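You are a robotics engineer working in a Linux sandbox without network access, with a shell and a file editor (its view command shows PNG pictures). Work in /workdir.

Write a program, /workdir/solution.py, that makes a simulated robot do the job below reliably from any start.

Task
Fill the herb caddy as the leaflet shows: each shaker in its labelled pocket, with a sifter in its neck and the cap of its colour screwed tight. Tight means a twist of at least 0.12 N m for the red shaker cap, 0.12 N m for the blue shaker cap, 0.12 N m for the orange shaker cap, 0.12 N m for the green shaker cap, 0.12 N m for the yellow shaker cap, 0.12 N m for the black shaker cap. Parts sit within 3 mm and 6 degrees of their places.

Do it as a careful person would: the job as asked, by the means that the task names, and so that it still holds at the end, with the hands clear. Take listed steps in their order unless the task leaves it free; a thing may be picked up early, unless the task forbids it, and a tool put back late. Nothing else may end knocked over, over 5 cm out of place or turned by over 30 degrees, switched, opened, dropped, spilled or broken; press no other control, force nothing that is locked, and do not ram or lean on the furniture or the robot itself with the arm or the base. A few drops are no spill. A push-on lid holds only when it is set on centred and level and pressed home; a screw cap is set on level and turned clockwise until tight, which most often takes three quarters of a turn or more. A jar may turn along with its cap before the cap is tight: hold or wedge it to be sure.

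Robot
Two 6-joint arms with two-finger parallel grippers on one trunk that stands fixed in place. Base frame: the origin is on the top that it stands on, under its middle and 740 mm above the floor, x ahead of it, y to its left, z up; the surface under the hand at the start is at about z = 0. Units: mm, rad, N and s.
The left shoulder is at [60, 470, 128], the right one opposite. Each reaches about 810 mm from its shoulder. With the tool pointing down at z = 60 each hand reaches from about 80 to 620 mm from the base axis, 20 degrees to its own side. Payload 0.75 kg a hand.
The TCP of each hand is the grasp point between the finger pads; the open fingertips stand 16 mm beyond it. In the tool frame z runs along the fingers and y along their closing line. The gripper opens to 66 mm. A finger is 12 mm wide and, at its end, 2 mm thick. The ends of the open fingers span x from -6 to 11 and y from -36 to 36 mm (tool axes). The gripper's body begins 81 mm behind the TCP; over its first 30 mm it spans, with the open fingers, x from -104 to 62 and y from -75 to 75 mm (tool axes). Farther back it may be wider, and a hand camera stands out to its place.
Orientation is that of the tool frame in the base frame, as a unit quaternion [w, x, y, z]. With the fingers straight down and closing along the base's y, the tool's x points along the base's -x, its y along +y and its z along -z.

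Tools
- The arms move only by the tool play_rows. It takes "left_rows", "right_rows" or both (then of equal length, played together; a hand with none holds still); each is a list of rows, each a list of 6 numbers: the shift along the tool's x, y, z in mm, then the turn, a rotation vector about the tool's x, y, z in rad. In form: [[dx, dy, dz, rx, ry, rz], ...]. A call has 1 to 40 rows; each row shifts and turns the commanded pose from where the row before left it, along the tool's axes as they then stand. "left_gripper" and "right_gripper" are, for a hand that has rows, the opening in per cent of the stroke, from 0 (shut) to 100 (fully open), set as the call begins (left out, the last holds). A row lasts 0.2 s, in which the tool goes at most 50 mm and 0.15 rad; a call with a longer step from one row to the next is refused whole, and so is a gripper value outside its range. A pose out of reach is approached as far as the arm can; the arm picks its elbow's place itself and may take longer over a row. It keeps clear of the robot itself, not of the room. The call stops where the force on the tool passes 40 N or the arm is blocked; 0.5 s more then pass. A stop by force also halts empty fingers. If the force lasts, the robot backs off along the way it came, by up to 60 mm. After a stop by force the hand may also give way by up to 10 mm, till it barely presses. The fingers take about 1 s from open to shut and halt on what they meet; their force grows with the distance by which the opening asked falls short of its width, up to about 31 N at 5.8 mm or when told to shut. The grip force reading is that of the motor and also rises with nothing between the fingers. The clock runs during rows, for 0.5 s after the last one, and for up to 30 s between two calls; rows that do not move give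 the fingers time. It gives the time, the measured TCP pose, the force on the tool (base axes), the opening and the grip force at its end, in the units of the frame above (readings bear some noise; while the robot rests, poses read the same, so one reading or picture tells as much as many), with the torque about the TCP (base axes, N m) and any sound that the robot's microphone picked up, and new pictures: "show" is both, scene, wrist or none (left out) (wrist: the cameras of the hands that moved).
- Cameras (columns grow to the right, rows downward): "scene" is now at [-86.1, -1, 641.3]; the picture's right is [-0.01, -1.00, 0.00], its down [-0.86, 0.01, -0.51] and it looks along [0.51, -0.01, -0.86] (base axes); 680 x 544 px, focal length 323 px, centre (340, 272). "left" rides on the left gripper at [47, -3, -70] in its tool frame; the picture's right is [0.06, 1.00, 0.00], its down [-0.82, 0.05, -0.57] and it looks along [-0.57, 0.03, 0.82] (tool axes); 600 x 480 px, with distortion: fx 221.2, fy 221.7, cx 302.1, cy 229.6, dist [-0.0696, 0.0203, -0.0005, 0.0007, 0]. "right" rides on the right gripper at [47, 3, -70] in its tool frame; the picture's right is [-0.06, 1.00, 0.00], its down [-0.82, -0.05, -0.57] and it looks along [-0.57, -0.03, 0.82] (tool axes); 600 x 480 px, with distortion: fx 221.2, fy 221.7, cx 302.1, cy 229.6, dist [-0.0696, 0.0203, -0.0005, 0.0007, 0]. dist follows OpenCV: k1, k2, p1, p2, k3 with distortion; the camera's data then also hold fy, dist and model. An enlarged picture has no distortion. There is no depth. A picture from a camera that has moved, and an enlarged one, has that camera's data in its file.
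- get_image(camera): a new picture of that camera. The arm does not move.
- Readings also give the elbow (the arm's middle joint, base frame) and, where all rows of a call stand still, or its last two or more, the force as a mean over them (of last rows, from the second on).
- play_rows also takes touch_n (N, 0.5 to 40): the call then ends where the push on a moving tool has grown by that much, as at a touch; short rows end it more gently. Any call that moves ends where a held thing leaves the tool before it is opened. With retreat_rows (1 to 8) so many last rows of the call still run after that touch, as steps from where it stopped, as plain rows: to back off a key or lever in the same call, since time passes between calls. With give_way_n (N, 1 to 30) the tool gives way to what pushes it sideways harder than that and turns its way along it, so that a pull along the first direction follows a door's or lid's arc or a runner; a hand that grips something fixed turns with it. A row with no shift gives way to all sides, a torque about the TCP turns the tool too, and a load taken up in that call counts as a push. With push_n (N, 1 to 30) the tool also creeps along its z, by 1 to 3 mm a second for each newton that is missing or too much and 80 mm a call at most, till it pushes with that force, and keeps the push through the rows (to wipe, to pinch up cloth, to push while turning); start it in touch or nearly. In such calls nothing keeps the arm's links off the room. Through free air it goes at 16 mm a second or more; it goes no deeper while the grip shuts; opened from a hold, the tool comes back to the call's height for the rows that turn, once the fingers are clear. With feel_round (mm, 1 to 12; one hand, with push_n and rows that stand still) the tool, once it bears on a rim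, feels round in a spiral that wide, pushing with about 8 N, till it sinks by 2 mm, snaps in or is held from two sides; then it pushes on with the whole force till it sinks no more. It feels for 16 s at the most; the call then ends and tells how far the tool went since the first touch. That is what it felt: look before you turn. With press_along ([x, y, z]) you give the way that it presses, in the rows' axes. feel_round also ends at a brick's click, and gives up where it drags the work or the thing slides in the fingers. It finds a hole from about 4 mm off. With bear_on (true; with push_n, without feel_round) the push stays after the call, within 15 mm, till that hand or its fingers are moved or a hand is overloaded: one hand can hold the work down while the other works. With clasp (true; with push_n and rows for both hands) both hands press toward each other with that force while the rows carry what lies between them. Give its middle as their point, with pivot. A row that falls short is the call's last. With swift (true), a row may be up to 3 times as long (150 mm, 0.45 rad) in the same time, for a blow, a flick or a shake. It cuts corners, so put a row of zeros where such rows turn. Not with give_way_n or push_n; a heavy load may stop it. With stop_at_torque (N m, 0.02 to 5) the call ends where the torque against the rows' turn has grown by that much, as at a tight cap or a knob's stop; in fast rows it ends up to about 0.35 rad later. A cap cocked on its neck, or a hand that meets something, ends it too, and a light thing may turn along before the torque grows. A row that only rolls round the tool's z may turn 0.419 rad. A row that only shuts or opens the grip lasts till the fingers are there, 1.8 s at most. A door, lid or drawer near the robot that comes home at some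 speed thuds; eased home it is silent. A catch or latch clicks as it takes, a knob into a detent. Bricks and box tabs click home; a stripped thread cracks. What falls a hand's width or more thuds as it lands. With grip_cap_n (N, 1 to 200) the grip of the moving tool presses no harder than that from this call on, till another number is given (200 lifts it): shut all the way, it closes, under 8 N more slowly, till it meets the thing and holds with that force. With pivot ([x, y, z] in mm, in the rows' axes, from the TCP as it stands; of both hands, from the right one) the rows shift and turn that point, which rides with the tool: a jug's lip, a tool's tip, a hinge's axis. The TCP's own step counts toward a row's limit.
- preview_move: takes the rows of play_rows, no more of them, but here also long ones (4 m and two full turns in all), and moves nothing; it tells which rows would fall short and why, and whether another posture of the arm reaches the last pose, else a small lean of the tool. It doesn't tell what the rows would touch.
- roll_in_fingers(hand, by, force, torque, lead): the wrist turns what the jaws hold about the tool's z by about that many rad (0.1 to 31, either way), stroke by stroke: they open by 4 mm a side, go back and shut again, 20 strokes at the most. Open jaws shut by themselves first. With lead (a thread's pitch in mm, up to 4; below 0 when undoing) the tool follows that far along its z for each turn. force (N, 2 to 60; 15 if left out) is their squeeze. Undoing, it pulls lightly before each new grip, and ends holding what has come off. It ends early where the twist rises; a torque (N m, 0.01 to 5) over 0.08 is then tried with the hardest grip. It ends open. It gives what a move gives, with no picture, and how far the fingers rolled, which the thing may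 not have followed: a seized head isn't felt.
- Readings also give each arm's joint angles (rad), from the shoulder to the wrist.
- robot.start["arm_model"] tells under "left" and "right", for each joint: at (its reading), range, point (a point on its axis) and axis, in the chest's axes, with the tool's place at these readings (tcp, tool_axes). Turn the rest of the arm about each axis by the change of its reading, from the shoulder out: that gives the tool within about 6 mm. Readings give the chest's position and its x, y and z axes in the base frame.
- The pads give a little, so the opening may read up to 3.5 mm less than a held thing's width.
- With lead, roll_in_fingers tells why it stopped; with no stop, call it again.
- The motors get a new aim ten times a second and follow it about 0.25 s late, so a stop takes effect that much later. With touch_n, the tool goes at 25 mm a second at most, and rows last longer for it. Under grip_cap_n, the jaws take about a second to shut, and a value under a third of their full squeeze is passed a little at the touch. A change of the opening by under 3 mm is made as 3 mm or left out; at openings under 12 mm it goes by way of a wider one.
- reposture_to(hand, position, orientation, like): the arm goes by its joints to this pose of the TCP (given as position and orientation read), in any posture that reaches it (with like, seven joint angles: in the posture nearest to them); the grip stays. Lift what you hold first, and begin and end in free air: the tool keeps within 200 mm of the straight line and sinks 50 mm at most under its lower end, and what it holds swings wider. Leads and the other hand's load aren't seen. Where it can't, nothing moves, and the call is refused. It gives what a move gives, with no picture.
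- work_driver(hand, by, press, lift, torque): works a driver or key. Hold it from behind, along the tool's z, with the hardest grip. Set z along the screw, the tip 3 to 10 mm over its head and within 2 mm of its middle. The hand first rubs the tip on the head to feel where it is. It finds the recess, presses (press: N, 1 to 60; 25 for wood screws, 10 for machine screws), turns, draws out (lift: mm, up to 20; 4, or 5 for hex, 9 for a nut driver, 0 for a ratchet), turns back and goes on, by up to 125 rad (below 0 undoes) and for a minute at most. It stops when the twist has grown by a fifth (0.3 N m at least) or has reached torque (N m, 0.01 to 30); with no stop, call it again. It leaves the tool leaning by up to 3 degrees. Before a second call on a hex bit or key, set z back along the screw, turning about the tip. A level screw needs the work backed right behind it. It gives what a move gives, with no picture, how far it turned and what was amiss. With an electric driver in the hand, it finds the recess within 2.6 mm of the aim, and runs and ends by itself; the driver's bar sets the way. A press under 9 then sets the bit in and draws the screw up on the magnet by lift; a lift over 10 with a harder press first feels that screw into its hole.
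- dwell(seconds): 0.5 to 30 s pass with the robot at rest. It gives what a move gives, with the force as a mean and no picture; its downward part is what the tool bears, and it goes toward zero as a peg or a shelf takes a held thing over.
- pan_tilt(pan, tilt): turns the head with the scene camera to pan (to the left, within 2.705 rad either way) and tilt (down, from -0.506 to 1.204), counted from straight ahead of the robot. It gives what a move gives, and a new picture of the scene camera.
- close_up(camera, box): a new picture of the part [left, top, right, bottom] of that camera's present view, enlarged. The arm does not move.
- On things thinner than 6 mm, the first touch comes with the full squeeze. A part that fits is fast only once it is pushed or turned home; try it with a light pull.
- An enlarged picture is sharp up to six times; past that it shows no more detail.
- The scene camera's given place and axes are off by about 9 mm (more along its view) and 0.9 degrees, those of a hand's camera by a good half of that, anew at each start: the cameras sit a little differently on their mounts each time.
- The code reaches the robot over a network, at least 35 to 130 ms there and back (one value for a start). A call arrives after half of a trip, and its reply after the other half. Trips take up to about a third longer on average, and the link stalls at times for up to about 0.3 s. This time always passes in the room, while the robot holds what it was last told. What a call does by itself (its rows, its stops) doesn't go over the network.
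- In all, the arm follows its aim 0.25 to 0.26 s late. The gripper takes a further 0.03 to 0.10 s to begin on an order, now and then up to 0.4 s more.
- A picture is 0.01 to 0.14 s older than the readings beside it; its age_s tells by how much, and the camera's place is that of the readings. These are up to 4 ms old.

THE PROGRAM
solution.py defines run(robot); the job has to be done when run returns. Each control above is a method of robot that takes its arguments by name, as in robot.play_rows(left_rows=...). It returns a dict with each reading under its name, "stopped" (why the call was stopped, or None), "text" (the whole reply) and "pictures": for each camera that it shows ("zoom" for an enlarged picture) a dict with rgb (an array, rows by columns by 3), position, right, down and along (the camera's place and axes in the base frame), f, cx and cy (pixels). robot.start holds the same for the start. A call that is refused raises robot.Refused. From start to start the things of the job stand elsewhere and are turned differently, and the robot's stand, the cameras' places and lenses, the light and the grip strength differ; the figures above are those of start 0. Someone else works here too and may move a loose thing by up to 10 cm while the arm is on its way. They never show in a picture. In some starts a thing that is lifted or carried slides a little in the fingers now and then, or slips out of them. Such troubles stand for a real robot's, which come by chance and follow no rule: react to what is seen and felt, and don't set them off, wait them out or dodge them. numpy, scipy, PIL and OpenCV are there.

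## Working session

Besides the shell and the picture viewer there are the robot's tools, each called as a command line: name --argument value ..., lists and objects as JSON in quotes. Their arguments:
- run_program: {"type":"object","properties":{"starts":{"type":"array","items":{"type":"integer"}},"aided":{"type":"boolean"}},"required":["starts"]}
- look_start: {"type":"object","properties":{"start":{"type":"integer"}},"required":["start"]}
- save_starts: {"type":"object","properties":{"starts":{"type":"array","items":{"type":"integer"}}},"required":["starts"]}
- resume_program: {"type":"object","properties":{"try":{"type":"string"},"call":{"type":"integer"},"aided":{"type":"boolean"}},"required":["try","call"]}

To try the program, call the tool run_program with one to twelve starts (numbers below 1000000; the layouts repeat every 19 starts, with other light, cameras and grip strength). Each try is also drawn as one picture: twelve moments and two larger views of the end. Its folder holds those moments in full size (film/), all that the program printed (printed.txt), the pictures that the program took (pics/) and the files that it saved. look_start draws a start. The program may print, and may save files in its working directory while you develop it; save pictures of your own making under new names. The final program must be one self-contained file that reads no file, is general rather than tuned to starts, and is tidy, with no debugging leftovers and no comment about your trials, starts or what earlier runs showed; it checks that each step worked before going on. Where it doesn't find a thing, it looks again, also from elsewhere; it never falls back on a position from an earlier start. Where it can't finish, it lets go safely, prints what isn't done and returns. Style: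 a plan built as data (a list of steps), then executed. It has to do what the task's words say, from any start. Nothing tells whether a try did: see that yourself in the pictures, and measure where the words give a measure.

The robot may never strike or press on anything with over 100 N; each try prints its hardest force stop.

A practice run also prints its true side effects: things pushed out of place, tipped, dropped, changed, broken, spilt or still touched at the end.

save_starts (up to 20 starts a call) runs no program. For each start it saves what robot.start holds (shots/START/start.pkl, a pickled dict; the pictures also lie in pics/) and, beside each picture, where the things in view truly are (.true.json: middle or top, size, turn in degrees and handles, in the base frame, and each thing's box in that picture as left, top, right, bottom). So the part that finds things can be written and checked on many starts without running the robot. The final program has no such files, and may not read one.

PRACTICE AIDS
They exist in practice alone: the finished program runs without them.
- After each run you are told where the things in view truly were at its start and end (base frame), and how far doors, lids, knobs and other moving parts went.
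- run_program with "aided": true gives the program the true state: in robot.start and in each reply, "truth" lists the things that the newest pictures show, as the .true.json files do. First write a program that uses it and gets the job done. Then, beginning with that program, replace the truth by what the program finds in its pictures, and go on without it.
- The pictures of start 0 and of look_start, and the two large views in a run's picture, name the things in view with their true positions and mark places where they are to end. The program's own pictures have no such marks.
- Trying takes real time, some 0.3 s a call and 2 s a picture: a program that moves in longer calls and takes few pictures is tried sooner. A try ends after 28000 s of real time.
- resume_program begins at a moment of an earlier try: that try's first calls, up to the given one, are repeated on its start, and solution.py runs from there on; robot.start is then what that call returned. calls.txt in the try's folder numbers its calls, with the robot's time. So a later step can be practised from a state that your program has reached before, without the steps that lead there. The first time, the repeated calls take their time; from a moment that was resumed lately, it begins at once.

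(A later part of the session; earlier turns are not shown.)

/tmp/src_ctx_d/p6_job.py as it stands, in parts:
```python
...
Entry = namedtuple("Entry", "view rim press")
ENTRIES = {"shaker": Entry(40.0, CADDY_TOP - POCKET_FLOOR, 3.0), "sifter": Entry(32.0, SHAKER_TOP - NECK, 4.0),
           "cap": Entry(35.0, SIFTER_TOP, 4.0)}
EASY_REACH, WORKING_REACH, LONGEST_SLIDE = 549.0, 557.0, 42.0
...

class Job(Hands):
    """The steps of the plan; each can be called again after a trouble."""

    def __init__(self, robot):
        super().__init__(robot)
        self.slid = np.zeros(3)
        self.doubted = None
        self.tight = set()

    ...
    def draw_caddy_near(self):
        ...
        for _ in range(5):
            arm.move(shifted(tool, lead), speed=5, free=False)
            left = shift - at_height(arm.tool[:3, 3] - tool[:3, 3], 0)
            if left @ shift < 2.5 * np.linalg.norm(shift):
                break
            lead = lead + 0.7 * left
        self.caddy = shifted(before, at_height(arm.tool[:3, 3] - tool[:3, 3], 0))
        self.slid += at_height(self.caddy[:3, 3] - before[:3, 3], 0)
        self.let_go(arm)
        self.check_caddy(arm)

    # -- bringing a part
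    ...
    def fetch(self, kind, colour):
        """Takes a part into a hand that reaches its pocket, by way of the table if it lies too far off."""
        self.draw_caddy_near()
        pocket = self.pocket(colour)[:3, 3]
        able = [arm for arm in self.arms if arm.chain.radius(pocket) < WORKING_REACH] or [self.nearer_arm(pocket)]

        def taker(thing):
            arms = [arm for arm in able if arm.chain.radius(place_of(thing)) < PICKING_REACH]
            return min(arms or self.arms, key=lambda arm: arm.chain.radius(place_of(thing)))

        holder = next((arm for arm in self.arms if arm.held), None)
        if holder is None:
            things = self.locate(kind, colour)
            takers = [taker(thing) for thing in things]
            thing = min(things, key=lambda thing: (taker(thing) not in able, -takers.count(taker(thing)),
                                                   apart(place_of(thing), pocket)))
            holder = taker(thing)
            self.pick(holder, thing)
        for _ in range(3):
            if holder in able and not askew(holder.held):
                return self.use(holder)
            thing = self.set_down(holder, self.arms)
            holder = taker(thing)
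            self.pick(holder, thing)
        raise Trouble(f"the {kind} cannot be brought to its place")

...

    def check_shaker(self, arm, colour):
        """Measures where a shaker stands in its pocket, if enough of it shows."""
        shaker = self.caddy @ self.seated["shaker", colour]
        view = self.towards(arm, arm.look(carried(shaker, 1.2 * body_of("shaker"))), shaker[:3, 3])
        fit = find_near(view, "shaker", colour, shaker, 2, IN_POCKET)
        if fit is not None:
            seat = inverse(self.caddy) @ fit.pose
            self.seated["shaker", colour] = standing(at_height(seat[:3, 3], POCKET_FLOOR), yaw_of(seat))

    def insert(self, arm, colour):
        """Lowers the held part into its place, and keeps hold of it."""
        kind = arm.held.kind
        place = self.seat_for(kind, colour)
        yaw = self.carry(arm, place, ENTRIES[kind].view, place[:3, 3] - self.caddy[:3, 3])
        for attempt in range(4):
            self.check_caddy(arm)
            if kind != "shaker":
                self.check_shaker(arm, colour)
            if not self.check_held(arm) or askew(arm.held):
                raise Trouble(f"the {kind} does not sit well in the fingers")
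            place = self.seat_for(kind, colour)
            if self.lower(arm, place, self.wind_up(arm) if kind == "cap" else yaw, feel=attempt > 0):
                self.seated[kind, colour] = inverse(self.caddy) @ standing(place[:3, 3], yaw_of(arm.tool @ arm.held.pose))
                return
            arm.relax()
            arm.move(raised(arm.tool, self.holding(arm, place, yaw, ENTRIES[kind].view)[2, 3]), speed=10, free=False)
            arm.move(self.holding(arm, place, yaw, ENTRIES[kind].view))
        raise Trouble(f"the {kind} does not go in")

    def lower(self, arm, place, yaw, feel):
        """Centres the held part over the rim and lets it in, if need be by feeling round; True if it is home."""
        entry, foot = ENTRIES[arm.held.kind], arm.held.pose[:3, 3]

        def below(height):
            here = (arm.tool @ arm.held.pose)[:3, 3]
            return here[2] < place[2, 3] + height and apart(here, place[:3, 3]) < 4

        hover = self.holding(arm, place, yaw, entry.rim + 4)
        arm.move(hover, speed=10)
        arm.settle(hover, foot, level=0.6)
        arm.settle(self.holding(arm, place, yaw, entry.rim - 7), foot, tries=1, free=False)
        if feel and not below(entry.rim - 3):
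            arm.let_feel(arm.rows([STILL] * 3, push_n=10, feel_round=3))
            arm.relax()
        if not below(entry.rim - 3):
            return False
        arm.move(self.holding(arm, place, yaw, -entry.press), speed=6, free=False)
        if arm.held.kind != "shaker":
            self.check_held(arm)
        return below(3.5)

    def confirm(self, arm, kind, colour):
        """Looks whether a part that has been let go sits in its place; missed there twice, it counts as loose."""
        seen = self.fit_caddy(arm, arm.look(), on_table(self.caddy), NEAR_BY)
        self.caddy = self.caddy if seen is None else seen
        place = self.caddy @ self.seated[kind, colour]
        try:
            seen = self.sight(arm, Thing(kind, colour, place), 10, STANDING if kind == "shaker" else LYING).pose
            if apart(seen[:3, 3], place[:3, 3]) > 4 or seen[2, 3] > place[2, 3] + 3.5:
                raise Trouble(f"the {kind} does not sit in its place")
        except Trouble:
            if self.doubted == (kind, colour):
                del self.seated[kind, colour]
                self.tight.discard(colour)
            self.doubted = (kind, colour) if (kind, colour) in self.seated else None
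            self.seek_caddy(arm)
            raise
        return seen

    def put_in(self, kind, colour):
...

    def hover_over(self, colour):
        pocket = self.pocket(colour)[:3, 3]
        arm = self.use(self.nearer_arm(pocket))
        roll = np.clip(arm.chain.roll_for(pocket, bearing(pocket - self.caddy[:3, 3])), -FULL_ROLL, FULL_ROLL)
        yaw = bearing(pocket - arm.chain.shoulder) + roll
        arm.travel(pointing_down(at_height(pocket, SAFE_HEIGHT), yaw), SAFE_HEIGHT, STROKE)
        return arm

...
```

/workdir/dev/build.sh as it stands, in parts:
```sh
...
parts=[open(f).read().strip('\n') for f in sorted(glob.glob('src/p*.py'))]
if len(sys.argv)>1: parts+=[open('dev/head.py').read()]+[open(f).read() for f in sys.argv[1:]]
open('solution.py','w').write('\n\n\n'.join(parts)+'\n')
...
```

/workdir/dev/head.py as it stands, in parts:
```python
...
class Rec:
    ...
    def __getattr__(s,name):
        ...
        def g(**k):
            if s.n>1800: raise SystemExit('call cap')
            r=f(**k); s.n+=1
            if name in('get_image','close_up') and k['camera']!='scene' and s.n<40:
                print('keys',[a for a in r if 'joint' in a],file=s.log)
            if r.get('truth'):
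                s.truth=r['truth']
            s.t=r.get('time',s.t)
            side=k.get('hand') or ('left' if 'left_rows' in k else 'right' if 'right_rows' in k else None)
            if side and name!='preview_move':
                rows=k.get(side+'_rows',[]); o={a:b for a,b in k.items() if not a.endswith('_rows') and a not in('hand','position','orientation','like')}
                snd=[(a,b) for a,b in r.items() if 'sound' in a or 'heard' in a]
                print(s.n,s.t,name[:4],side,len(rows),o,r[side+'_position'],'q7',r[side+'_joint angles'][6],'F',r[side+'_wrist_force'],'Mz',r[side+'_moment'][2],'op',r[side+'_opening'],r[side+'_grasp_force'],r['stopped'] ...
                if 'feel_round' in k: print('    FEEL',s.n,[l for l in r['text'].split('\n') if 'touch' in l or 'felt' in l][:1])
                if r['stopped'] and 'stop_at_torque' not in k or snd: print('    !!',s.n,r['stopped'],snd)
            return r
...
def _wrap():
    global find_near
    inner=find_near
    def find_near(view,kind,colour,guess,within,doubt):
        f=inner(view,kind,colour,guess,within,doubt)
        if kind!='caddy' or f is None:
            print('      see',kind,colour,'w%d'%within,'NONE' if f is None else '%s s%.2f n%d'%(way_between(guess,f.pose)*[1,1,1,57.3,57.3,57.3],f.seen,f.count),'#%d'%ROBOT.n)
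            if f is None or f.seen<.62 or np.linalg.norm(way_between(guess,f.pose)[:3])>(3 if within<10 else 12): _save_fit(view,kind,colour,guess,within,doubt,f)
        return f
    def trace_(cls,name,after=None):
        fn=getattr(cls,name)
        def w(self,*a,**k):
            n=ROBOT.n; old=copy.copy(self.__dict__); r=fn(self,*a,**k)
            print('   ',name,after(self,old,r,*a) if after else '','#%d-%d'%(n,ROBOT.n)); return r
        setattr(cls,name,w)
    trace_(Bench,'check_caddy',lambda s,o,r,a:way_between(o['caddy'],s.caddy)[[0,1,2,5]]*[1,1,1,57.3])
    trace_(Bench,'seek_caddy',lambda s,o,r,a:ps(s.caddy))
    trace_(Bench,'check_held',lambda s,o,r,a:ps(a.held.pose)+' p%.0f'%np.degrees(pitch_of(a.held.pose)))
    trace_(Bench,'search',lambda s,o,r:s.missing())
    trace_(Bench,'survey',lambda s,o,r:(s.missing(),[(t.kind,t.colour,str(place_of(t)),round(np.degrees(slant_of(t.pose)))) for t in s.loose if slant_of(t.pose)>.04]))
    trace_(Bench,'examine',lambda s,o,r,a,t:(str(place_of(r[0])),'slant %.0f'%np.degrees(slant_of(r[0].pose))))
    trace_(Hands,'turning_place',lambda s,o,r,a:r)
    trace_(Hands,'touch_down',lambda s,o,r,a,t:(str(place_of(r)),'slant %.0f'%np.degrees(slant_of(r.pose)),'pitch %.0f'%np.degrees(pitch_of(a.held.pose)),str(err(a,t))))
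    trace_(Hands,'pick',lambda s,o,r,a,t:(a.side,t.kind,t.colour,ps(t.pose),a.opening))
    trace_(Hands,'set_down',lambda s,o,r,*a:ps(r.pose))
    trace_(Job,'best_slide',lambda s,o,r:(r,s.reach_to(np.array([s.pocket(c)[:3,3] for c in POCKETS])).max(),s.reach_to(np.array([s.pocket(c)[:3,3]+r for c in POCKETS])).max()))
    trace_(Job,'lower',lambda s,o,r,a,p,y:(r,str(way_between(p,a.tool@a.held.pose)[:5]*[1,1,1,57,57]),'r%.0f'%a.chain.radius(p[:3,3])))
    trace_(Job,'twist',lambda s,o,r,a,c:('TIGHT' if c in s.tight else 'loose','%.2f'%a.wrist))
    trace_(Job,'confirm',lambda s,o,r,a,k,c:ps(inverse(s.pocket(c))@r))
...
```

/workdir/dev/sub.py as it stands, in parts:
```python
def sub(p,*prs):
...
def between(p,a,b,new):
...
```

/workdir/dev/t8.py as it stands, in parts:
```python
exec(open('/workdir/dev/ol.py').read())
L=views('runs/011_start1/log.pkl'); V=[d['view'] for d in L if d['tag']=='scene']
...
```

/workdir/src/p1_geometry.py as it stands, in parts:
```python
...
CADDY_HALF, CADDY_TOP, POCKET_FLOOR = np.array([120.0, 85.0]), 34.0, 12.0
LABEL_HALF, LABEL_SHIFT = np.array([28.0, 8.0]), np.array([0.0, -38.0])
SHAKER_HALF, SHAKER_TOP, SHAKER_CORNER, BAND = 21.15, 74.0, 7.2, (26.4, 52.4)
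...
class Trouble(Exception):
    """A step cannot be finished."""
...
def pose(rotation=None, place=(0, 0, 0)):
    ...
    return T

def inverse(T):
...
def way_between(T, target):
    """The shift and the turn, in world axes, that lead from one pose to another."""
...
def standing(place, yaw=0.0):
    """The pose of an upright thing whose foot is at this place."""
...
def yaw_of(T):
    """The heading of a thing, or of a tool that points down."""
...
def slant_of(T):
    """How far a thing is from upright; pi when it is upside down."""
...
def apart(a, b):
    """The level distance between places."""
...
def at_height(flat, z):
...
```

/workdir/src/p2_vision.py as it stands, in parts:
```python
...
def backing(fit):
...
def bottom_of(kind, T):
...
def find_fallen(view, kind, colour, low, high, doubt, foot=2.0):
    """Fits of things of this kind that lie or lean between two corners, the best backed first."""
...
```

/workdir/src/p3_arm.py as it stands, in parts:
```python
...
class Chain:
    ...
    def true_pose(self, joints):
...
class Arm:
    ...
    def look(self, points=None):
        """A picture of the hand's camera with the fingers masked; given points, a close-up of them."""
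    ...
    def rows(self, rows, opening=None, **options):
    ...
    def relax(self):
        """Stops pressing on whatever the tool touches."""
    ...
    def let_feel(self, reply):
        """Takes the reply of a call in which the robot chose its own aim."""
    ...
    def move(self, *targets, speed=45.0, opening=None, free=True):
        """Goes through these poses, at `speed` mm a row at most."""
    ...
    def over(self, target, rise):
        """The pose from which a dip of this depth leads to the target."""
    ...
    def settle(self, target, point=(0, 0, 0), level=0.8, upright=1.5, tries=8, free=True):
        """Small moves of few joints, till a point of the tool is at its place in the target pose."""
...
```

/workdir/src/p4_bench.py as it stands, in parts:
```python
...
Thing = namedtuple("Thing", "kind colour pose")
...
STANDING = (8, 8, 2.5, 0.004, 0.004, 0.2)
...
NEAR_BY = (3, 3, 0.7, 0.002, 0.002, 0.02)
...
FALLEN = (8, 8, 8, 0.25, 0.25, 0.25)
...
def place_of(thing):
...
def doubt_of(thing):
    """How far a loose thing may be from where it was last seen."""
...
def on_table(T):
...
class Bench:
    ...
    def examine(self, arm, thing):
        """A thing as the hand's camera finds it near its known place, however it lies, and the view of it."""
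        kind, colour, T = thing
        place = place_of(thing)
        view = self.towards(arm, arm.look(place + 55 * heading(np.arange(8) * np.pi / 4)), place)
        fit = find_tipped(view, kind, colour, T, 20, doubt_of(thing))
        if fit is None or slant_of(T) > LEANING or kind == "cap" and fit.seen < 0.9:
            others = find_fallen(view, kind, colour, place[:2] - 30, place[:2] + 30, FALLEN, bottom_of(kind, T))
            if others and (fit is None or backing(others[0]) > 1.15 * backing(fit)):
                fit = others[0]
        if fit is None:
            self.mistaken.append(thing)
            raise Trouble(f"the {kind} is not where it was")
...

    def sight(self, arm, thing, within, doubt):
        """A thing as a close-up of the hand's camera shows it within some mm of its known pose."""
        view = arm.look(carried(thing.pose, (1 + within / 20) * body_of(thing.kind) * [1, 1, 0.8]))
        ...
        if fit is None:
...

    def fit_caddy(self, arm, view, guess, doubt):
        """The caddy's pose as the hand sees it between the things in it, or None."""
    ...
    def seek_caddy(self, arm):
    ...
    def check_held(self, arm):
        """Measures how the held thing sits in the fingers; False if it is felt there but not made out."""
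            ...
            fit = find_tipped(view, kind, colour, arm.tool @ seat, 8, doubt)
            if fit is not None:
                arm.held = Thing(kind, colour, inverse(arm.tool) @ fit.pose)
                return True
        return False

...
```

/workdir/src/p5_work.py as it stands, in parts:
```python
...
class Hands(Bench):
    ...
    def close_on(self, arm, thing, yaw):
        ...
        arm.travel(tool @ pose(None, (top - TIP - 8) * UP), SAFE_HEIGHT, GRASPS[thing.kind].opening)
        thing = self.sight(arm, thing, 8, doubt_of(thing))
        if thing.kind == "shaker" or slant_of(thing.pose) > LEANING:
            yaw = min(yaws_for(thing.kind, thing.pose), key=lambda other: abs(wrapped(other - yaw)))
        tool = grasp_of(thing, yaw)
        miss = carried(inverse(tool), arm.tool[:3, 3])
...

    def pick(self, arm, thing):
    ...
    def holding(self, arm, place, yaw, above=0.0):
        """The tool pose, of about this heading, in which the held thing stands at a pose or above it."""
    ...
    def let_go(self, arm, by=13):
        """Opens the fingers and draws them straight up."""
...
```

```bash
cd /workdir && cat > /tmp/ed5.py <<'E'
import sys; sys.path.insert(0,'/workdir/dev')
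from sub import *
between('src/p4_bench.py','        if fit is None or slant_of(T) > LEANING or kind == "cap"','        if fit is None:\n            self.mistaken','''        upright = fit is not None and slant_of(fit.pose) < 0.04 and (kind == "shaker" or fit.seen >= CLEARLY_SEEN[kind])
        if kind == "cap" or not upright:
            others = find_fallen(view, kind, colour, place[:2] - 30, place[:2] + 30, FALLEN, bottom_of(kind, T))
            others = [other for other in others if not upright or slant_of(other.pose) > 1]
            if others and (fit is None or backing(others[0]) > 1.1 * backing(fit)):
                fit = others[0]
''')
sub('src/p6_job.py',
'''ENTRIES = {"shaker": Entry(40.0, CADDY_TOP - POCKET_FLOOR, 3.0), "sifter": Entry(32.0, SHAKER_TOP - NECK, 4.0),
           "cap": Entry(35.0, SIFTER_TOP, 4.0)}''',
'''ENTRIES = {"shaker": Entry(40.0, 20.5, 3.0), "sifter": Entry(32.0, 6.0, 4.0), "cap": Entry(35.0, 14.0, 4.0)}''',
'''            thing = min(things, key=lambda thing: (taker(thing) not in able, -takers.count(taker(thing)),
                                                   apart(place_of(thing), pocket)))''',
'''            thing = min(things, key=lambda thing: (slant_of(thing.pose) > 0.1, taker(thing) not in able,
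                                                   -takers.count(taker(thing)), apart(place_of(thing), pocket)))''',
'''        if fit is not None:
            seat = inverse(self.caddy) @ fit.pose
            self.seated["shaker", colour] = standing(at_height(seat[:3, 3], POCKET_FLOOR), yaw_of(seat))
''','''        if fit is not None:
            self.note_shaker(colour, fit.pose)
''',
'''    def check_shaker(self, arm, colour):''','''    def note_shaker(self, colour, seen):
        """Keeps where a shaker stands, as far as its pocket's play allows."""
        seat = inverse(self.caddy) @ seen
        place = POCKETS[colour] + np.clip(seat[:2, 3] - POCKETS[colour], -2.5, 2.5)
        self.seated["shaker", colour] = standing(at_height(place, POCKET_FLOOR), yaw_of(seat))

    def check_shaker(self, arm, colour):''',
'for attempt in range(4):\n            self.check_caddy','for attempt in range(5):\n            self.check_caddy',
'feel=attempt > 0','feel=attempt > 1',
'''                break
        self.let_go(arm)
''','''                break
        self.let_go(arm, STROKE)
''')
between('src/p6_job.py','    def lower(self','    def hover_over','''    def lower(self, arm, place, yaw, feel):
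        """Centres the held part over the rim and lets it in, if need be by feeling round; True if it is home."""
        entry = ENTRIES[arm.held.kind]

        def height():
            return (arm.tool @ arm.held.pose)[2, 3] - place[2, 3]

        def below(level):
            return height() < level and apart((arm.tool @ arm.held.pose)[:3, 3], place[:3, 3]) < 4

        hover = arm.over(self.holding(arm, place, yaw, entry.rim), 5)
        arm.move(hover, speed=10)
        arm.settle(hover, arm.held.pose[:3, 3], level=0.6)
        for depth in (3.5, 5.5):
            if not below(entry.rim - 2.5):
                arm.dip(height() - entry.rim + depth)
        if feel and not below(entry.rim - 2.5):
            arm.let_feel(arm.rows([STILL] * 3, push_n=10, feel_round=3))
            arm.relax()
        if not below(entry.rim - 2.5):
            return False
        if height() > 7:
            arm.move(arm.over(self.holding(arm, place, yaw), 3), speed=6, free=False)
        arm.dip(min(height(), 6) + entry.press)
        if arm.held.kind != "shaker":
            self.check_held(arm)
        return below(3.5) and slant_of(arm.tool @ arm.held.pose) < 0.12

    def confirm(self, arm, kind, colour):
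        """Looks whether a part that has been let go sits in its place, and gives its pose.

        At the second look in vain the part is taken out again or, if it is not seen, counts as loose.
        """
        caddy = self.fit_caddy(arm, arm.look(), on_table(self.caddy), NEAR_BY)
        self.caddy = self.caddy if caddy is None else caddy
        place, seen = self.caddy @ self.seated[kind, colour], None
        try:
            seen = self.sight(arm, Thing(kind, colour, place), 10, STANDING)
            if not sits(seen, place):
                raise Trouble(f"the {kind} does not sit in its place")
        except Trouble:
            again, self.doubted = self.doubted == (kind, colour), (kind, colour)
            if again and colour not in self.tight:
                self.doubted = None
                del self.seated[kind, colour]
                if seen:
                    self.pick(arm, seen._replace(colour=None if kind == "sifter" else colour))
                    raise
            self.seek_caddy(arm)
            raise
        self.doubted = None
        if kind == "shaker":
            self.note_shaker(colour, seen.pose)
        return seen.pose

    def put_in(self, kind, colour):
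        if (kind, colour) not in self.seated:
            arm = self.fetch(kind, colour)
            self.insert(arm, colour)
            self.let_go(arm)
        else:
            arm = self.hover_over(colour)
        self.confirm(arm, kind, colour)

''')
sub('src/p6_job.py','''class Job(Hands):''','''def sits(thing, place):
    """Whether a thing, as it is seen, stands level at this place and not above it."""
    return (apart(thing.pose[:3, 3], place[:3, 3]) < (6 if thing.kind == "cap" else 4.5)
            and thing.pose[2, 3] < place[2, 3] + 3.5 and slant_of(thing.pose) < 0.14)


class Job(Hands):''')
E
python3 /tmp/ed5.py; grep -n "confirm" runs/034_start1{00,01,03,07,10}/out.txt | awk '{$1="";print}' | head -100 | cut -c1-70 | paste - - - | column -t -s $'\t' | head -40
```

```text
bash: column: command not found
```

```bash
cd /workdir && python3 - <<'E'
import re,glob,numpy as np
R={}
for f in glob.glob('runs/034_*/out.txt'):
    step=''
    for l in open(f):
        if l.startswith('STEP'): step=l
        m=re.match(r'\s+confirm \[([^\]]*)\] y(\S+) t(\S+)',l)
        if m:
            k='shaker' if 'stand' in step else 'sifter' if 'sifter' in step else 'cap'
            R.setdefault(k,[]).append([*map(float,m[1].split()),float(m[2]),float(m[3])])
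np.set_printoptions(precision=1,suppress=True)
for k,v in R.items():
    v=np.array(v); v[:,3]=(v[:,3]+45)%90-45
    print(k,len(v)); print(np.percentile(v,(0,5,25,50,75,95,100),axis=0).T)
E
cat runs/034_start100/printed.txt | tail -40 | cut -c1-220; ls runs/034_start100 | grep -v fit_ | tr '\n' ' '
```

```text
shaker 60
[[-1.1 -0.9 -0.5 -0.1  0.4  0.9  1.3]
 [-1.4 -1.4 -0.9 -0.5  0.   0.3  0.5]
 [-3.  -1.4 -0.7  0.   0.2  0.8  1.3]
 [-1.3 -0.8 -0.4  0.   0.3  0.7  1. ]
 [ 0.   0.   0.1  0.1  0.1  0.2  0.2]]
sifter 40
[[ -1.6  -1.4  -0.5   0.    0.7   1.5   1.9]
 [ -2.3  -1.9  -1.2  -0.6   0.    0.7   0.8]
 [ 66.6  67.4  67.7  68.   68.4  68.9  70.4]
 [-44.2 -40.8 -13.5   2.8  18.5  34.7  40.9]
 [  0.    0.3   0.6   0.9   1.4   2.3   8.6]]
cap 69
[[ -3.6  -1.4  -0.6  -0.2   0.5   1.    1.9]
 [ -2.3  -1.7  -1.   -0.5   0.1   0.8   4.1]
 [ 63.   63.6  65.   65.9  66.9  68.   69.9]
 [-44.4 -43.5 -22.8   4.1  23.1  39.4  44.5]
 [  0.5   1.    1.3   1.7   2.2   3.5   5. ]]
calls.txt film film.png joints.pkl moves.txt out.txt pics printed.txt solution.py state_01.pkl state_02.pkl state_03.pkl state_04.pkl state_05.pkl state_06.pkl state_07.pkl state_08.pkl state_09.pkl state_10.pkl state_11.pkl state_12.pkl state_13.pkl state_14.pkl state_15.pkl state_16.pkl state_17.pkl state_18.pkl state_19.pkl state_20.pkl state_21.pkl state_22.pkl state_end.pkl 
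```

```bash
cd /workdir && ls runs/034_start100/pics | tail -5; cat runs/034_start100/pics/$(ls runs/034_start100/pics | grep json | tail -1) | head -c 600; echo; python3 - <<'E'
import re,glob,numpy as np
R={}
for f in glob.glob('runs/03[34]_*/out.txt')+glob.glob('runs/026_*/out.txt'):
    step=''
    for l in open(f):
        if l.startswith('STEP'): step=l
        m=re.match(r'\s+confirm \[([^\]]*)\] y(\S+) t(\S+)',l)
        if m:
            k='shaker' if 'stand' in step else 'sifter' if 'sifter' in step else 'cap'
            c=[c for c in ('orange','red','green','blue','black','yellow') if c in step][0]
            R.setdefault((k,c),[]).append([*map(float,m[1].split())])
np.set_printoptions(precision=2,suppress=True)
for k,v in sorted(R.items()): print(k,len(v),np.median(v,0),np.std(v,0))
E
```

```text
876_zoom.png
893_left.json
893_left.png
894_zoom.json
894_zoom.png
{"position": [253.1, 107.0, 202.2], "right": [0.8624, -0.505, 0.0347], "down": [-0.4383, -0.7105, 0.5506], "along": [-0.2535, -0.4901, -0.834], "f": 756.9, "cx": 290.0, "cy": 422.2, "age_s": 0.041}
('cap', 'black') 15 [-0.4 -0.2 67. ] [1.56 1.52 1.75]
('cap', 'blue') 16 [-0.25 -0.3  66.35] [0.42 0.81 1.68]
('cap', 'green') 16 [ 0.   -0.5  65.75] [0.94 0.49 1.34]
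('cap', 'orange') 18 [-0.3  -0.75 65.7 ] [0.47 0.6  1.18]
('cap', 'red') 16 [ 0.45 -1.   65.75] [0.87 0.8  1.  ]
('cap', 'yellow') 14 [-0.1 -0.3 65.4] [0.83 0.52 1.14]
('shaker', 'black') 12 [ 0.05 -0.65 -1.  ] [0.47 0.33 0.75]
('shaker', 'blue') 15 [-0.1  0.  -1.2] [0.58 0.49 0.81]
('shaker', 'green') 15 [-0.1 -0.1 -0.1] [0.54 0.47 0.82]
('shaker', 'orange') 16 [-0.2  -0.85 -0.25] [0.47 0.55 0.53]
('shaker', 'red') 16 [-0.2  -0.25  0.05] [0.46 0.48 0.61]
('shaker', 'yellow') 12 [ 0.65 -0.5   0.05] [0.54 0.5  0.64]
('sifter', 'black') 9 [ 0.  -0.3 68.4] [0.57 0.89 0.53]
('sifter', 'blue') 10 [-0.55 -0.35 68.15] [0.85 0.8  0.36]
('sifter', 'green') 10 [ 0.7  -0.3  68.05] [0.58 0.93 0.63]
('sifter', 'orange') 10 [-0.15 -1.   67.95] [0.68 0.83 0.33]
('sifter', 'red') 10 [ 0.25 -0.55 68.1 ] [0.82 0.63 0.36]
('sifter', 'yellow') 9 [ 0.8 -0.2 68.2] [1.   0.44 0.93]
```

```bash
cd /workdir && cat > /tmp/ed6.py <<'E'
import sys; sys.path.insert(0,'/workdir/dev')
from sub import *
sub('src/p1_geometry.py','np.array([0.0, -38.0])','np.array([0.0, -37.6])')
between('src/p6_job.py','    def confirm(self','    def put_in','''    def confirm(self, arm, kind, colour):
        """Looks whether a part that has been let go sits in its place, and gives its pose.

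        After a second look in vain the part is taken out again or, if it is not seen, counts as loose;
        only a cap that was felt to be tight is left as it is.
        """
        caddy = self.fit_caddy(arm, arm.look(), on_table(self.caddy), NEAR_BY)
        self.caddy = self.caddy if caddy is None else caddy
        place = self.caddy @ self.seated[kind, colour]
        seen = self.sight(arm, Thing(kind, colour, place), 10, STANDING)
        again, self.doubted = self.doubted == (kind, colour), None
        if seen and sits(seen, place):
            if kind == "shaker":
                self.note_shaker(colour, seen.pose)
            return seen.pose
        if not again:
            self.doubted = kind, colour
            self.seek_caddy(arm)
        elif colour in self.tight:
            return place
        else:
            del self.seated[kind, colour]
            if seen:
                self.pick(arm, seen._replace(colour=None if kind == "sifter" else colour))
        raise Trouble(f"the {kind} does not sit in its place")

''')
sub('src/p4_bench.py','''within some mm of its known pose."""''','''within some mm of its known pose, or None."""''',
'''        if fit is None:
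            raise Trouble(f"the {thing.kind} is not where it was")
        return thing._replace(pose=fit.pose)
''','''        return fit and thing._replace(pose=fit.pose)
''')
sub('src/p5_work.py','''        thing = self.sight(arm, thing, 8, doubt_of(thing))
''','''        thing = self.sight(arm, thing, 8, doubt_of(thing))
        if thing is None:
            raise Trouble("the part has gone from under the hand")
''')
sub('dev/head.py','''    global find_near
    inner=find_near
    def find_near(view,kind,colour,guess,within,doubt):
        f=inner(view,kind,colour,guess,within,doubt)
''','''    global find_near,find_tipped
    inner=find_near; inner2=find_tipped; last=[None]
    def find_tipped(view,kind,colour,guess,within,doubt):
        f=inner2(view,kind,colour,guess,within,doubt)
        if f is not last[0]: print('        tipped','%s s%.2f n%d'%(way_between(guess,f.pose)*[1,1,1,57.3,57.3,57.3],f.seen,f.count))
        return f
    def find_near(view,kind,colour,guess,within,doubt):
        f=last[0]=inner(view,kind,colour,guess,within,doubt)
''','''    trace_(Job,'twist\'''','''    trace_(Arm,'dip',lambda s,o,r,d:('%.1f'%d,str((s.tool-s.chain.true_pose(o['joints']))[:3,3]),s.reply[s.side+'_wrist_force']))
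    trace_(Job,'twist\'''')
E
python3 /tmp/ed6.py; python3 dev/s1.py 034 2>&1 | tail -15; dev/build.sh dev/full.py
```

```text
034_start100 caddy 1.00  min 0.77 0.79 0.72  missing [] fallen [] 9s
034_start101 caddy 1.00  min 0.86 0.94 0.79  missing [] fallen [] 8s
034_start102 caddy 1.00  min 0.79 0.93 0.72  missing [] fallen [] 9s
034_start103 caddy 0.98  min 0.79 0.94 0.72  missing [] fallen [] 9s
034_start104 caddy 0.99  min 0.75 0.91 0.68  missing [] fallen [] 26s
034_start105 caddy 1.00  min 0.79 0.93 0.72  missing [] fallen [] 8s
034_start106 caddy 0.98  min 0.85 0.92 0.89  missing [] fallen [('cap', 'black')] 27s
034_start107 caddy 1.00  min 0.76 0.94 0.76  missing [] fallen [] 8s
034_start108 caddy 1.00  min 0.82 0.93 0.74  missing [] fallen [] 9s
034_start109 caddy 1.00  min 0.83 0.94 0.73  missing [] fallen [] 8s
034_start110 caddy 0.99  min 0.81 0.91 0.80  missing [] fallen [] 9s
034_start111 caddy 0.98  min 0.79 0.94 0.72  missing [] fallen [] 8s
2092 solution.py
```

```bash
cd /workdir && cat > /tmp/ed7.py <<'E'
import sys; sys.path.insert(0,'/workdir/dev')
from sub import *
between('src/p4_bench.py','        fit = find_tipped(view, kind, colour, T, 20','        if fit is None:\n            self.mistaken','''        stood, floor = slant_of(T) < 0.04, bottom_of(kind, T)
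        fit = find_tipped(view, kind, colour, T if stood else standing(at_height(place, floor)), 20, STANDING)
        stands = fit and slant_of(fit.pose) < 0.04 and fit.seen >= CLEARLY_SEEN[kind]
        if not (stood and {"shaker": fit, "sifter": stands, "cap": False}[kind]):
            others = find_fallen(view, kind, colour, place[:2] - 30, place[:2] + 30, FALLEN, floor)
            others = [other for other in others if not stands or slant_of(other.pose) > 1]
            if others and (fit is None or backing(others[0]) > 1.1 * backing(fit)):
                fit = others[0]
''')
E
python3 /tmp/ed7.py; cat dev/s1.py; dev/build.sh dev/full.py
```

```text
# offline regression of the first survey
from f1 import *
def job(d):
    sc=[f for f in sorted(glob.glob(d+'/pics/*_scene.png'))[1:2]]
    if not sc: return ''
    n=int(sc[0].split('/')[-1][:3]); zs=[d+'/pics/%03d_zoom.png'%(n+k) for k in(1,2,3)]
    if not all(map(os.path.exists,zs)): return ''
    r=FR(); r.start=pickle.load(open('runs/034_start100/state_04.pkl','rb'))['start']
    r.get_image=lambda camera:{'pictures':{'scene':load(sc[0])}}; it=iter(zs); r.close_up=lambda camera,box:{'pictures':{'zoom':load(next(it))}}
    b=Job(r); b.park=lambda a:None; S=[]
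    import ol
    inner=find
    def f(view,kind,colour,*a,**k):
        x=inner(view,kind,colour,*a,**k); S.extend((kind,colour,q) for q in x); return x
    ol.find=f; t0=time.time()
    try: b.survey()
    finally: ol.find=inner
    seen={k:min([q.seen for t in b.loose for kk,c,q in S if q.pose is t.pose and kk==k] or [0]) for k in('shaker','sifter','cap')}
    return '%s caddy %.2f  min %s  missing %s fallen %s %.0fs'%(d[5:],S[0][2].seen,' '.join('%.2f'%x for x in seen.values()),b.missing(),[(t.kind,t.colour) for t in b.loose if slant_of(t.pose)>.2],time.time()-t0)
if __name__=='__main__':
    from multiprocessing import Pool
    ds=[d for p in sys.argv[1:] for d in sorted(glob.glob('runs/%s_*'%p))]
    for r in Pool(2).map(job,ds): print(r)
2093 solution.py
```

run_program --starts '[102,104,108,109,105,106,111,112]' --aided true

```text
start 102: the program ran to its end; ended at 1500 s after 954 calls; force stops 0; side effects: none; picture: runs/038_start102/film.png
truly, at the start (base frame, mm): bamboo herb caddy middle [303.0, 30.0, 17.0], turned 170.0 degrees; garlic shaker middle [387.0, 385.0, 41.0], turned -90.0 degrees; white sifter middle [242.0, 373.0, 11.0], turned -85.0 degrees; oregano shaker middle [393.0, 313.0, 41.0], turned -81.0 degrees; white sifter middle [248.0, 301.0, 11.0], turned -85.0 degrees; salt shaker middle [399.0, 241.0, 41.0], turned -77.0 degrees; white sifter middle [254.0, 229.0, 11.0], turned -85.0 degrees; chilli shaker middle [394.0, -178.0, 41.0], turned -95.0 degrees; white sifter middle [248.0, -178.0, 11.0], turned -90.0 degrees; pepper shaker middle [394.0, -250.0, 41.0], turned -86.0 degrees; white sifter middle [175.0, -257.0, 7.0], turned 8.0 degrees; seasoning shaker middle [394.0, -322.0, 41.0], turned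 -82.0 degrees; white sifter middle [221.0, -324.0, 11.0], turned -134.0 degrees; red shaker cap middle [314.0, 379.0, 15.0], turned -85.0 degrees; blue shaker cap middle [320.0, 307.0, 15.0], turned -85.0 degrees; orange shaker cap middle [326.0, 235.0, 15.0], turned -85.0 degrees
truly, at the end (base frame, mm): bamboo herb caddy middle [303.0, 31.0, 17.0], turned 171.0 degrees; garlic shaker middle [383.0, 50.0, 49.0], turned -103.0 degrees; oregano shaker middle [370.0, -30.0, 49.0], turned 169.0 degrees; salt shaker middle [233.0, 75.0, 49.0], turned 79.0 degrees; chilli shaker middle [295.0, -18.0, 49.0], turned 169.0 degrees; pepper shaker middle [309.0, 63.0, 49.0], turned -11.0 degrees; seasoning shaker middle [220.0, -5.0, 49.0], turned -11.0 degrees; red shaker cap middle [295.0, -18.0, 86.0], turned -134.0 degrees; blue shaker cap middle [233.0, 75.0, 86.0], turned -146.0 degrees; orange shaker cap middle [220.0, -5.0, 86.0], turned -125.0 degrees; green shaker cap middle [370.0, -30.0, 86.0], turned -95.0 degrees; yellow shaker cap middle [383.0, 50.0, 86.0], turned -57.0 degrees; black shaker cap middle [309.0, 63.0, 86.0], turned -47.0 degrees; first steel tray middle [319.0, 307.0, 6.0], turned -85.0 degrees; letter r block middle [294.0, 555.0, 13.0], turned -176.0 degrees; second steel tray middle [320.0, -250.0, 6.0], turned -90.0 degrees

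start 104: the program ran to its end; ended at 1429 s after 970 calls; force stops 0; side effects: none; picture: runs/038_start104/film.png
truly, at the start (base frame, mm): bamboo herb caddy middle [323.0, -7.0, 17.0], turned 180.0 degrees; garlic shaker middle [405.0, 384.0, 41.0], turned -95.0 degrees; white sifter middle [259.0, 385.0, 11.0], turned -90.0 degrees; oregano shaker middle [405.0, 312.0, 41.0], turned -86.0 degrees; white sifter middle [259.0, 313.0, 11.0], turned -90.0 degrees; salt shaker middle [405.0, 240.0, 41.0], turned -82.0 degrees; white sifter middle [259.0, 241.0, 11.0], turned -90.0 degrees; chilli shaker middle [394.0, -178.0, 41.0], turned -95.0 degrees; white sifter middle [248.0, -178.0, 11.0], turned -90.0 degrees; pepper shaker middle [394.0, -250.0, 41.0], turned -86.0 degrees; white sifter middle [255.0, -313.0, 11.0], turned -167.0 degrees; seasoning shaker middle [394.0, -322.0, 41.0], turned -82.0 degrees; white sifter middle [97.0, -298.0, 7.0], turned 28.0 degrees; red shaker cap middle [332.0, 385.0, 15.0], turned -90.0 degrees; blue shaker cap middle [332.0, 313.0, 15.0], turned -90.0 degrees; orange shaker cap middle [332.0, 241.0, 15.0], turned -90.0 degrees
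truly, at the end (base frame, mm): bamboo herb caddy middle [330.0, 92.0, 17.0], turned -180.0 degrees; garlic shaker middle [407.0, 123.0, 49.0], turned -91.0 degrees; oregano shaker middle [406.0, 42.0, 49.0], turned -3.0 degrees; salt shaker middle [254.0, 123.0, 49.0], turned 87.0 degrees; chilli shaker middle [330.0, 42.0, 49.0], turned -1.0 degrees; pepper shaker middle [329.0, 124.0, 49.0], turned 90.0 degrees; seasoning shaker middle [255.0, 41.0, 49.0], turned -2.0 degrees; red shaker cap middle [330.0, 42.0, 86.0], turned -133.0 degrees; blue shaker cap middle [254.0, 123.0, 86.0], turned -131.0 degrees; orange shaker cap middle [255.0, 41.0, 86.0], turned -131.0 degrees; green shaker cap middle [406.0, 42.0, 86.0], turned -53.0 degrees; yellow shaker cap middle [407.0, 123.0, 86.0], turned -41.0 degrees; black shaker cap middle [329.0, 124.0, 86.0], turned -59.0 degrees; first steel tray middle [331.0, 313.0, 6.0], turned -90.0 degrees; second steel tray middle [320.0, -250.0, 6.0], turned -90.0 degrees; letter r block middle [294.0, 555.0, 13.0], turned -176.0 degrees

start 108: the program ran to its end; ended at 1525 s after 987 calls; force stops 0; side effects: none; picture: runs/038_start108/film.png
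truly, at the start (base frame, mm): bamboo herb caddy middle [355.0, 21.0, 17.0], turned -95.0 degrees; garlic shaker middle [394.0, 396.0, 41.0], turned -97.0 degrees; white sifter middle [249.0, 401.0, 11.0], turned -92.0 degrees; oregano shaker middle [392.0, 324.0, 41.0], turned -88.0 degrees; white sifter middle [246.0, 329.0, 11.0], turned -92.0 degrees; salt shaker middle [389.0, 252.0, 41.0], turned -84.0 degrees; white sifter middle [243.0, 257.0, 11.0], turned -92.0 degrees; chilli shaker middle [394.0, -178.0, 41.0], turned -95.0 degrees; white sifter middle [248.0, -178.0, 11.0], turned -90.0 degrees; pepper shaker middle [394.0, -250.0, 41.0], turned -86.0 degrees; white sifter middle [219.0, -333.0, 11.0], turned 59.0 degrees; seasoning shaker middle [394.0, -322.0, 41.0], turned -82.0 degrees; white sifter middle [139.0, -258.0, 7.0], turned -145.0 degrees; red shaker cap middle [321.0, 398.0, 15.0], turned -92.0 degrees; blue shaker cap middle [319.0, 326.0, 15.0], turned -92.0 degrees; orange shaker cap middle [316.0, 254.0, 15.0], turned -92.0 degrees
truly, at the end (base frame, mm): bamboo herb caddy middle [347.0, 34.0, 17.0], turned -95.0 degrees; garlic shaker middle [322.0, 113.0, 49.0], turned -8.0 degrees; oregano shaker middle [404.0, 104.0, 49.0], turned 83.0 degrees; salt shaker middle [308.0, -39.0, 49.0], turned -98.0 degrees; chilli shaker middle [396.0, 29.0, 49.0], turned -97.0 degrees; pepper shaker middle [314.0, 37.0, 49.0], turned -5.0 degrees; seasoning shaker middle [389.0, -47.0, 49.0], turned 172.0 degrees; red shaker cap middle [396.0, 29.0, 86.0], turned -116.0 degrees; blue shaker cap middle [308.0, -39.0, 86.0], turned 130.0 degrees; orange shaker cap middle [389.0, -47.0, 86.0], turned 123.0 degrees; green shaker cap middle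 [404.0, 104.0, 86.0], turned -59.0 degrees; yellow shaker cap middle [322.0, 113.0, 86.0], turned 21.0 degrees; black shaker cap middle [314.0, 37.0, 86.0], turned -120.0 degrees; first steel tray middle [318.0, 326.0, 6.0], turned -92.0 degrees; letter r block middle [294.0, 555.0, 13.0], turned -176.0 degrees; second steel tray middle [320.0, -250.0, 6.0], turned -90.0 degrees

start 109: the program ran to its end; ended at 1526 s after 1007 calls; force stops 0; side effects: none; picture: runs/038_start109/film.png
truly, at the start (base frame, mm): bamboo herb caddy middle [292.0, 27.0, 17.0], turned -66.0 degrees; garlic shaker middle [394.0, 392.0, 41.0], turned -95.0 degrees; white sifter middle [248.0, 392.0, 11.0], turned -90.0 degrees; oregano shaker middle [394.0, 320.0, 41.0], turned -86.0 degrees; white sifter middle [248.0, 320.0, 11.0], turned -90.0 degrees; salt shaker middle [394.0, 248.0, 41.0], turned -82.0 degrees; white sifter middle [248.0, 248.0, 11.0], turned -90.0 degrees; chilli shaker middle [394.0, -178.0, 41.0], turned -95.0 degrees; white sifter middle [248.0, -178.0, 11.0], turned -90.0 degrees; pepper shaker middle [394.0, -250.0, 41.0], turned -86.0 degrees; white sifter middle [170.0, -339.0, 7.0], turned 5.0 degrees; seasoning shaker middle [394.0, -322.0, 41.0], turned -82.0 degrees; white sifter middle [256.0, -342.0, 11.0], turned 165.0 degrees; red shaker cap middle [321.0, 392.0, 15.0], turned -90.0 degrees; blue shaker cap middle [321.0, 320.0, 15.0], turned -90.0 degrees; orange shaker cap middle [321.0, 248.0, 15.0], turned -90.0 degrees
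truly, at the end (base frame, mm): bamboo herb caddy middle [292.0, 27.0, 17.0], turned -66.0 degrees; garlic shaker middle [232.0, 83.0, 49.0], turned -159.0 degrees; oregano shaker middle [307.0, 117.0, 49.0], turned -70.0 degrees; salt shaker middle [294.0, -55.0, 49.0], turned 23.0 degrees; chilli shaker middle [338.0, 47.0, 49.0], turned -69.0 degrees; pepper shaker middle [263.0, 14.0, 49.0], turned 22.0 degrees; seasoning shaker middle [370.0, -22.0, 49.0], turned -158.0 degrees; red shaker cap middle [338.0, 47.0, 86.0], turned -119.0 degrees; blue shaker cap middle [294.0, -55.0, 86.0], turned 159.0 degrees; orange shaker cap middle [370.0, -22.0, 86.0], turned -137.0 degrees; green shaker cap middle [307.0, 117.0, 86.0], turned -57.0 degrees; yellow shaker cap middle [232.0, 83.0, 86.0], turned -68.0 degrees; black shaker cap middle [263.0, 14.0, 86.0], turned -83.0 degrees; first steel tray middle [320.0, 320.0, 6.0], turned -90.0 degrees; letter r block middle [294.0, 555.0, 13.0], turned -176.0 degrees; second steel tray middle [320.0, -250.0, 6.0], turned -90.0 degrees

start 105: the program ran to its end; ended at 1377 s after 890 calls; force stops 0; side effects: none; picture: runs/038_start105/film.png
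truly, at the start (base frame, mm): bamboo herb caddy middle [298.0, 36.0, 17.0], turned -7.0 degrees; garlic shaker middle [395.0, 361.0, 41.0], turned -96.0 degrees; white sifter middle [249.0, 363.0, 11.0], turned -91.0 degrees; oregano shaker middle [393.0, 289.0, 41.0], turned -87.0 degrees; white sifter middle [247.0, 291.0, 11.0], turned -91.0 degrees; salt shaker middle [392.0, 217.0, 41.0], turned -83.0 degrees; white sifter middle [246.0, 219.0, 11.0], turned -91.0 degrees; chilli shaker middle [400.0, -167.0, 41.0], turned -94.0 degrees; white sifter middle [254.0, -170.0, 11.0], turned -89.0 degrees; pepper shaker middle [402.0, -239.0, 41.0], turned -85.0 degrees; white sifter middle [118.0, -243.0, 7.0], turned 15.0 degrees; seasoning shaker middle [403.0, -311.0, 41.0], turned -81.0 degrees; white sifter middle [170.0, -346.0, 7.0], turned 83.0 degrees; red shaker cap middle [322.0, 362.0, 15.0], turned -91.0 degrees; blue shaker cap middle [320.0, 290.0, 15.0], turned -91.0 degrees; orange shaker cap middle [319.0, 218.0, 15.0], turned -91.0 degrees
truly, at the end (base frame, mm): bamboo herb caddy middle [291.0, 24.0, 17.0], turned -6.0 degrees; garlic shaker middle [212.0, 0.0, 49.0], turned 84.0 degrees; oregano shaker middle [221.0, 81.0, 49.0], turned 172.0 degrees; salt shaker middle [363.0, -16.0, 49.0], turned 84.0 degrees; chilli shaker middle [296.0, 73.0, 49.0], turned -7.0 degrees; white sifter middle [363.0, -16.0, 87.0], turned 167.0 degrees; pepper shaker middle [288.0, -8.0, 49.0], turned 173.0 degrees; white sifter middle [288.0, -8.0, 87.0], turned -153.0 degrees; seasoning shaker middle [372.0, 66.0, 49.0], turned -7.0 degrees; white sifter middle [213.0, 0.0, 87.0], turned -103.0 degrees; red shaker cap middle [296.0, 73.0, 86.0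], turned -110.0 degrees; blue shaker cap middle [363.0, -16.0, 86.0], turned 125.0 degrees; orange shaker cap middle [372.0, 66.0, 86.0], turned -125.0 degrees; green shaker cap middle [221.0, 81.0, 86.0], turned -60.0 degrees; yellow shaker cap middle [212.0, 0.0, 86.0], turned -68.0 degrees; black shaker cap middle [288.0, -8.0, 86.0], turned -86.0 degrees

start 106: the program ran to its end; ended at 1341 s after 896 calls; force stops 0; side effects: none; picture: runs/038_start106/film.png
truly, at the start (base frame, mm): bamboo herb caddy middle [348.0, 35.0, 17.0], turned -78.0 degrees; garlic shaker middle [398.0, 382.0, 41.0], turned -98.0 degrees; white sifter middle [253.0, 390.0, 11.0], turned -93.0 degrees; oregano shaker middle [394.0, 310.0, 41.0], turned -89.0 degrees; white sifter middle [249.0, 318.0, 11.0], turned -93.0 degrees; salt shaker middle [391.0, 238.0, 41.0], turned -85.0 degrees; white sifter middle [245.0, 246.0, 11.0], turned -93.0 degrees; chilli shaker middle [394.0, -178.0, 41.0], turned -95.0 degrees; white sifter middle [248.0, -178.0, 11.0], turned -90.0 degrees; pepper shaker middle [394.0, -250.0, 41.0], turned -86.0 degrees; white sifter middle [109.0, -254.0, 7.0], turned 106.0 degrees; seasoning shaker middle [394.0, -322.0, 41.0], turned -82.0 degrees; white sifter middle [213.0, -328.0, 11.0], turned -175.0 degrees; red shaker cap middle [325.0, 386.0, 15.0], turned -93.0 degrees; blue shaker cap middle [322.0, 314.0, 15.0], turned -93.0 degrees; orange shaker cap middle [318.0, 242.0, 15.0], turned -93.0 degrees
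truly, at the end (base frame, mm): bamboo herb caddy middle [337.0, 26.0, 17.0], turned -77.0 degrees; garlic shaker middle [289.0, 92.0, 49.0], turned -169.0 degrees; oregano shaker middle [369.0, 111.0, 49.0], turned 100.0 degrees; salt shaker middle [324.0, -56.0, 49.0], turned -80.0 degrees; chilli shaker middle [386.0, 37.0, 49.0], turned -78.0 degrees; pepper shaker middle [306.0, 19.0, 49.0], turned 11.0 degrees; seasoning shaker middle [403.0, -37.0, 49.0], turned -169.0 degrees; red shaker cap middle [386.0, 37.0, 86.0], turned -157.0 degrees; blue shaker cap middle [324.0, -56.0, 86.0], turned 145.0 degrees; orange shaker cap middle [403.0, -37.0, 86.0], turned -166.0 degrees; green shaker cap middle [369.0, 111.0, 86.0], turned -75.0 degrees; yellow shaker cap middle [289.0, 93.0, 86.0], turned -67.0 degrees; black shaker cap middle [306.0, 19.0, 86.0], turned -92.0 degrees; first steel tray middle [321.0, 314.0, 6.0], turned -93.0 degrees; letter r block middle [294.0, 555.0, 13.0], turned -176.0 degrees; second steel tray middle [320.0, -250.0, 6.0], turned -90.0 degrees

start 111: the program ran to its end; ended at 1391 s after 927 calls; force stops 0; side effects: none; picture: runs/038_start111/film.png
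truly, at the start (base frame, mm): bamboo herb caddy middle [385.0, 29.0, 17.0], turned -101.0 degrees; garlic shaker middle [452.0, 396.0, 41.0], turned -98.0 degrees; white sifter middle [306.0, 403.0, 11.0], turned -93.0 degrees; oregano shaker middle [448.0, 324.0, 41.0], turned -89.0 degrees; white sifter middle [302.0, 331.0, 11.0], turned -93.0 degrees; salt shaker middle [445.0, 252.0, 41.0], turned -85.0 degrees; white sifter middle [299.0, 259.0, 11.0], turned -93.0 degrees; chilli shaker middle [453.0, -169.0, 41.0], turned -95.0 degrees; white sifter middle [307.0, -169.0, 11.0], turned -90.0 degrees; pepper shaker middle [453.0, -241.0, 41.0], turned -86.0 degrees; white sifter middle [199.0, -240.0, 7.0], turned -3.0 degrees; seasoning shaker middle [453.0, -313.0, 41.0], turned -82.0 degrees; white sifter middle [93.0, -243.0, 7.0], turned 10.0 degrees; red shaker cap middle [379.0, 400.0, 15.0], turned -93.0 degrees; blue shaker cap middle [375.0, 328.0, 15.0], turned -93.0 degrees; orange shaker cap middle [372.0, 256.0, 15.0], turned -93.0 degrees
truly, at the end (base frame, mm): bamboo herb caddy middle [358.0, 56.0, 17.0], turned -100.0 degrees; garlic shaker middle [339.0, 136.0, 49.0], turned 79.0 degrees; oregano shaker middle [420.0, 123.0, 49.0], turned 79.0 degrees; salt shaker middle [313.0, -14.0, 49.0], turned -101.0 degrees; chilli shaker middle [407.0, 47.0, 49.0], turned -103.0 degrees; pepper shaker middle [326.0, 61.0, 49.0], turned 168.0 degrees; seasoning shaker middle [395.0, -27.0, 49.0], turned 78.0 degrees; red shaker cap middle [407.0, 47.0, 86.0], turned -94.0 degrees; blue shaker cap middle [313.0, -14.0, 86.0], turned -159.0 degrees; orange shaker cap middle [395.0, -27.0, 86.0], turned 86.0 degrees; green shaker cap middle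 [420.0, 123.0, 86.0], turned -37.0 degrees; yellow shaker cap middle [339.0, 136.0, 86.0], turned -56.0 degrees; black shaker cap middle [326.0, 61.0, 86.0], turned -67.0 degrees; first steel tray middle [374.0, 328.0, 6.0], turned -93.0 degrees; letter r block middle [344.0, 555.0, 13.0], turned -176.0 degrees; letter p block middle [282.0, 583.0, 13.0], turned -98.0 degrees

start 112: the program ran to its end; ended at 2001 s after 1228 calls; force stops 0; side effects: none; picture: runs/038_start112/film.png
truly, at the start (base frame, mm): bamboo herb caddy middle [373.0, -39.0, 17.0], turned -88.0 degrees; garlic shaker middle [424.0, 329.0, 41.0], turned -89.0 degrees; white sifter middle [279.0, 315.0, 11.0], turned -84.0 degrees; oregano shaker middle [431.0, 258.0, 41.0], turned -80.0 degrees; white sifter middle [286.0, 243.0, 11.0], turned -84.0 degrees; salt shaker middle [438.0, 186.0, 41.0], turned -76.0 degrees; white sifter middle [293.0, 172.0, 11.0], turned -84.0 degrees; chilli shaker middle [444.0, -228.0, 41.0], turned -95.0 degrees; white sifter middle [298.0, -228.0, 11.0], turned -90.0 degrees; pepper shaker middle [444.0, -300.0, 41.0], turned -86.0 degrees; white sifter middle [221.0, -300.0, 7.0], turned -123.0 degrees; seasoning shaker middle [444.0, -372.0, 41.0], turned -82.0 degrees; white sifter middle [93.0, -280.0, 7.0], turned -75.0 degrees; red shaker cap middle [351.0, 322.0, 15.0], turned -84.0 degrees; blue shaker cap middle [358.0, 250.0, 15.0], turned -84.0 degrees; orange shaker cap middle [366.0, 179.0, 15.0], turned -84.0 degrees
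truly, at the end (base frame, mm): bamboo herb caddy middle [316.0, 40.0, 17.0], turned -123.0 degrees; garlic shaker middle [331.0, 121.0, 49.0], turned 56.0 degrees; white sifter middle [331.0, 121.0, 87.0], turned 24.0 degrees; oregano shaker middle [400.0, 76.0, 49.0], turned 55.0 degrees; white sifter middle [111.0, -199.0, 10.0], turned -130.0 degrees; salt shaker middle [247.0, -5.0, 49.0], turned 56.0 degrees; chilli shaker middle [358.0, 13.0, 49.0], turned -124.0 degrees; pepper shaker middle [112.0, -199.0, 54.0], turned -13.0 degrees; seasoning shaker middle [316.0, -51.0, 49.0], turned 143.0 degrees; white sifter middle [247.0, -5.0, 87.0], turned 39.0 degrees; red shaker cap middle [358.0, 13.0, 86.0], turned 147.0 degrees; blue shaker cap middle [247.0, -5.0, 86.0], turned -161.0 degrees; orange shaker cap middle [316.0, -51.0, 86.0], turned 90.0 degrees; green shaker cap middle [400.0, 76.0, 86.0], turned -55.0 degrees; yellow shaker cap middle [371.0, -300.0, 15.0], turned -90.0 degrees; black shaker cap middle [112.0, -199.0, 11.0], turned 126.0 degrees
```

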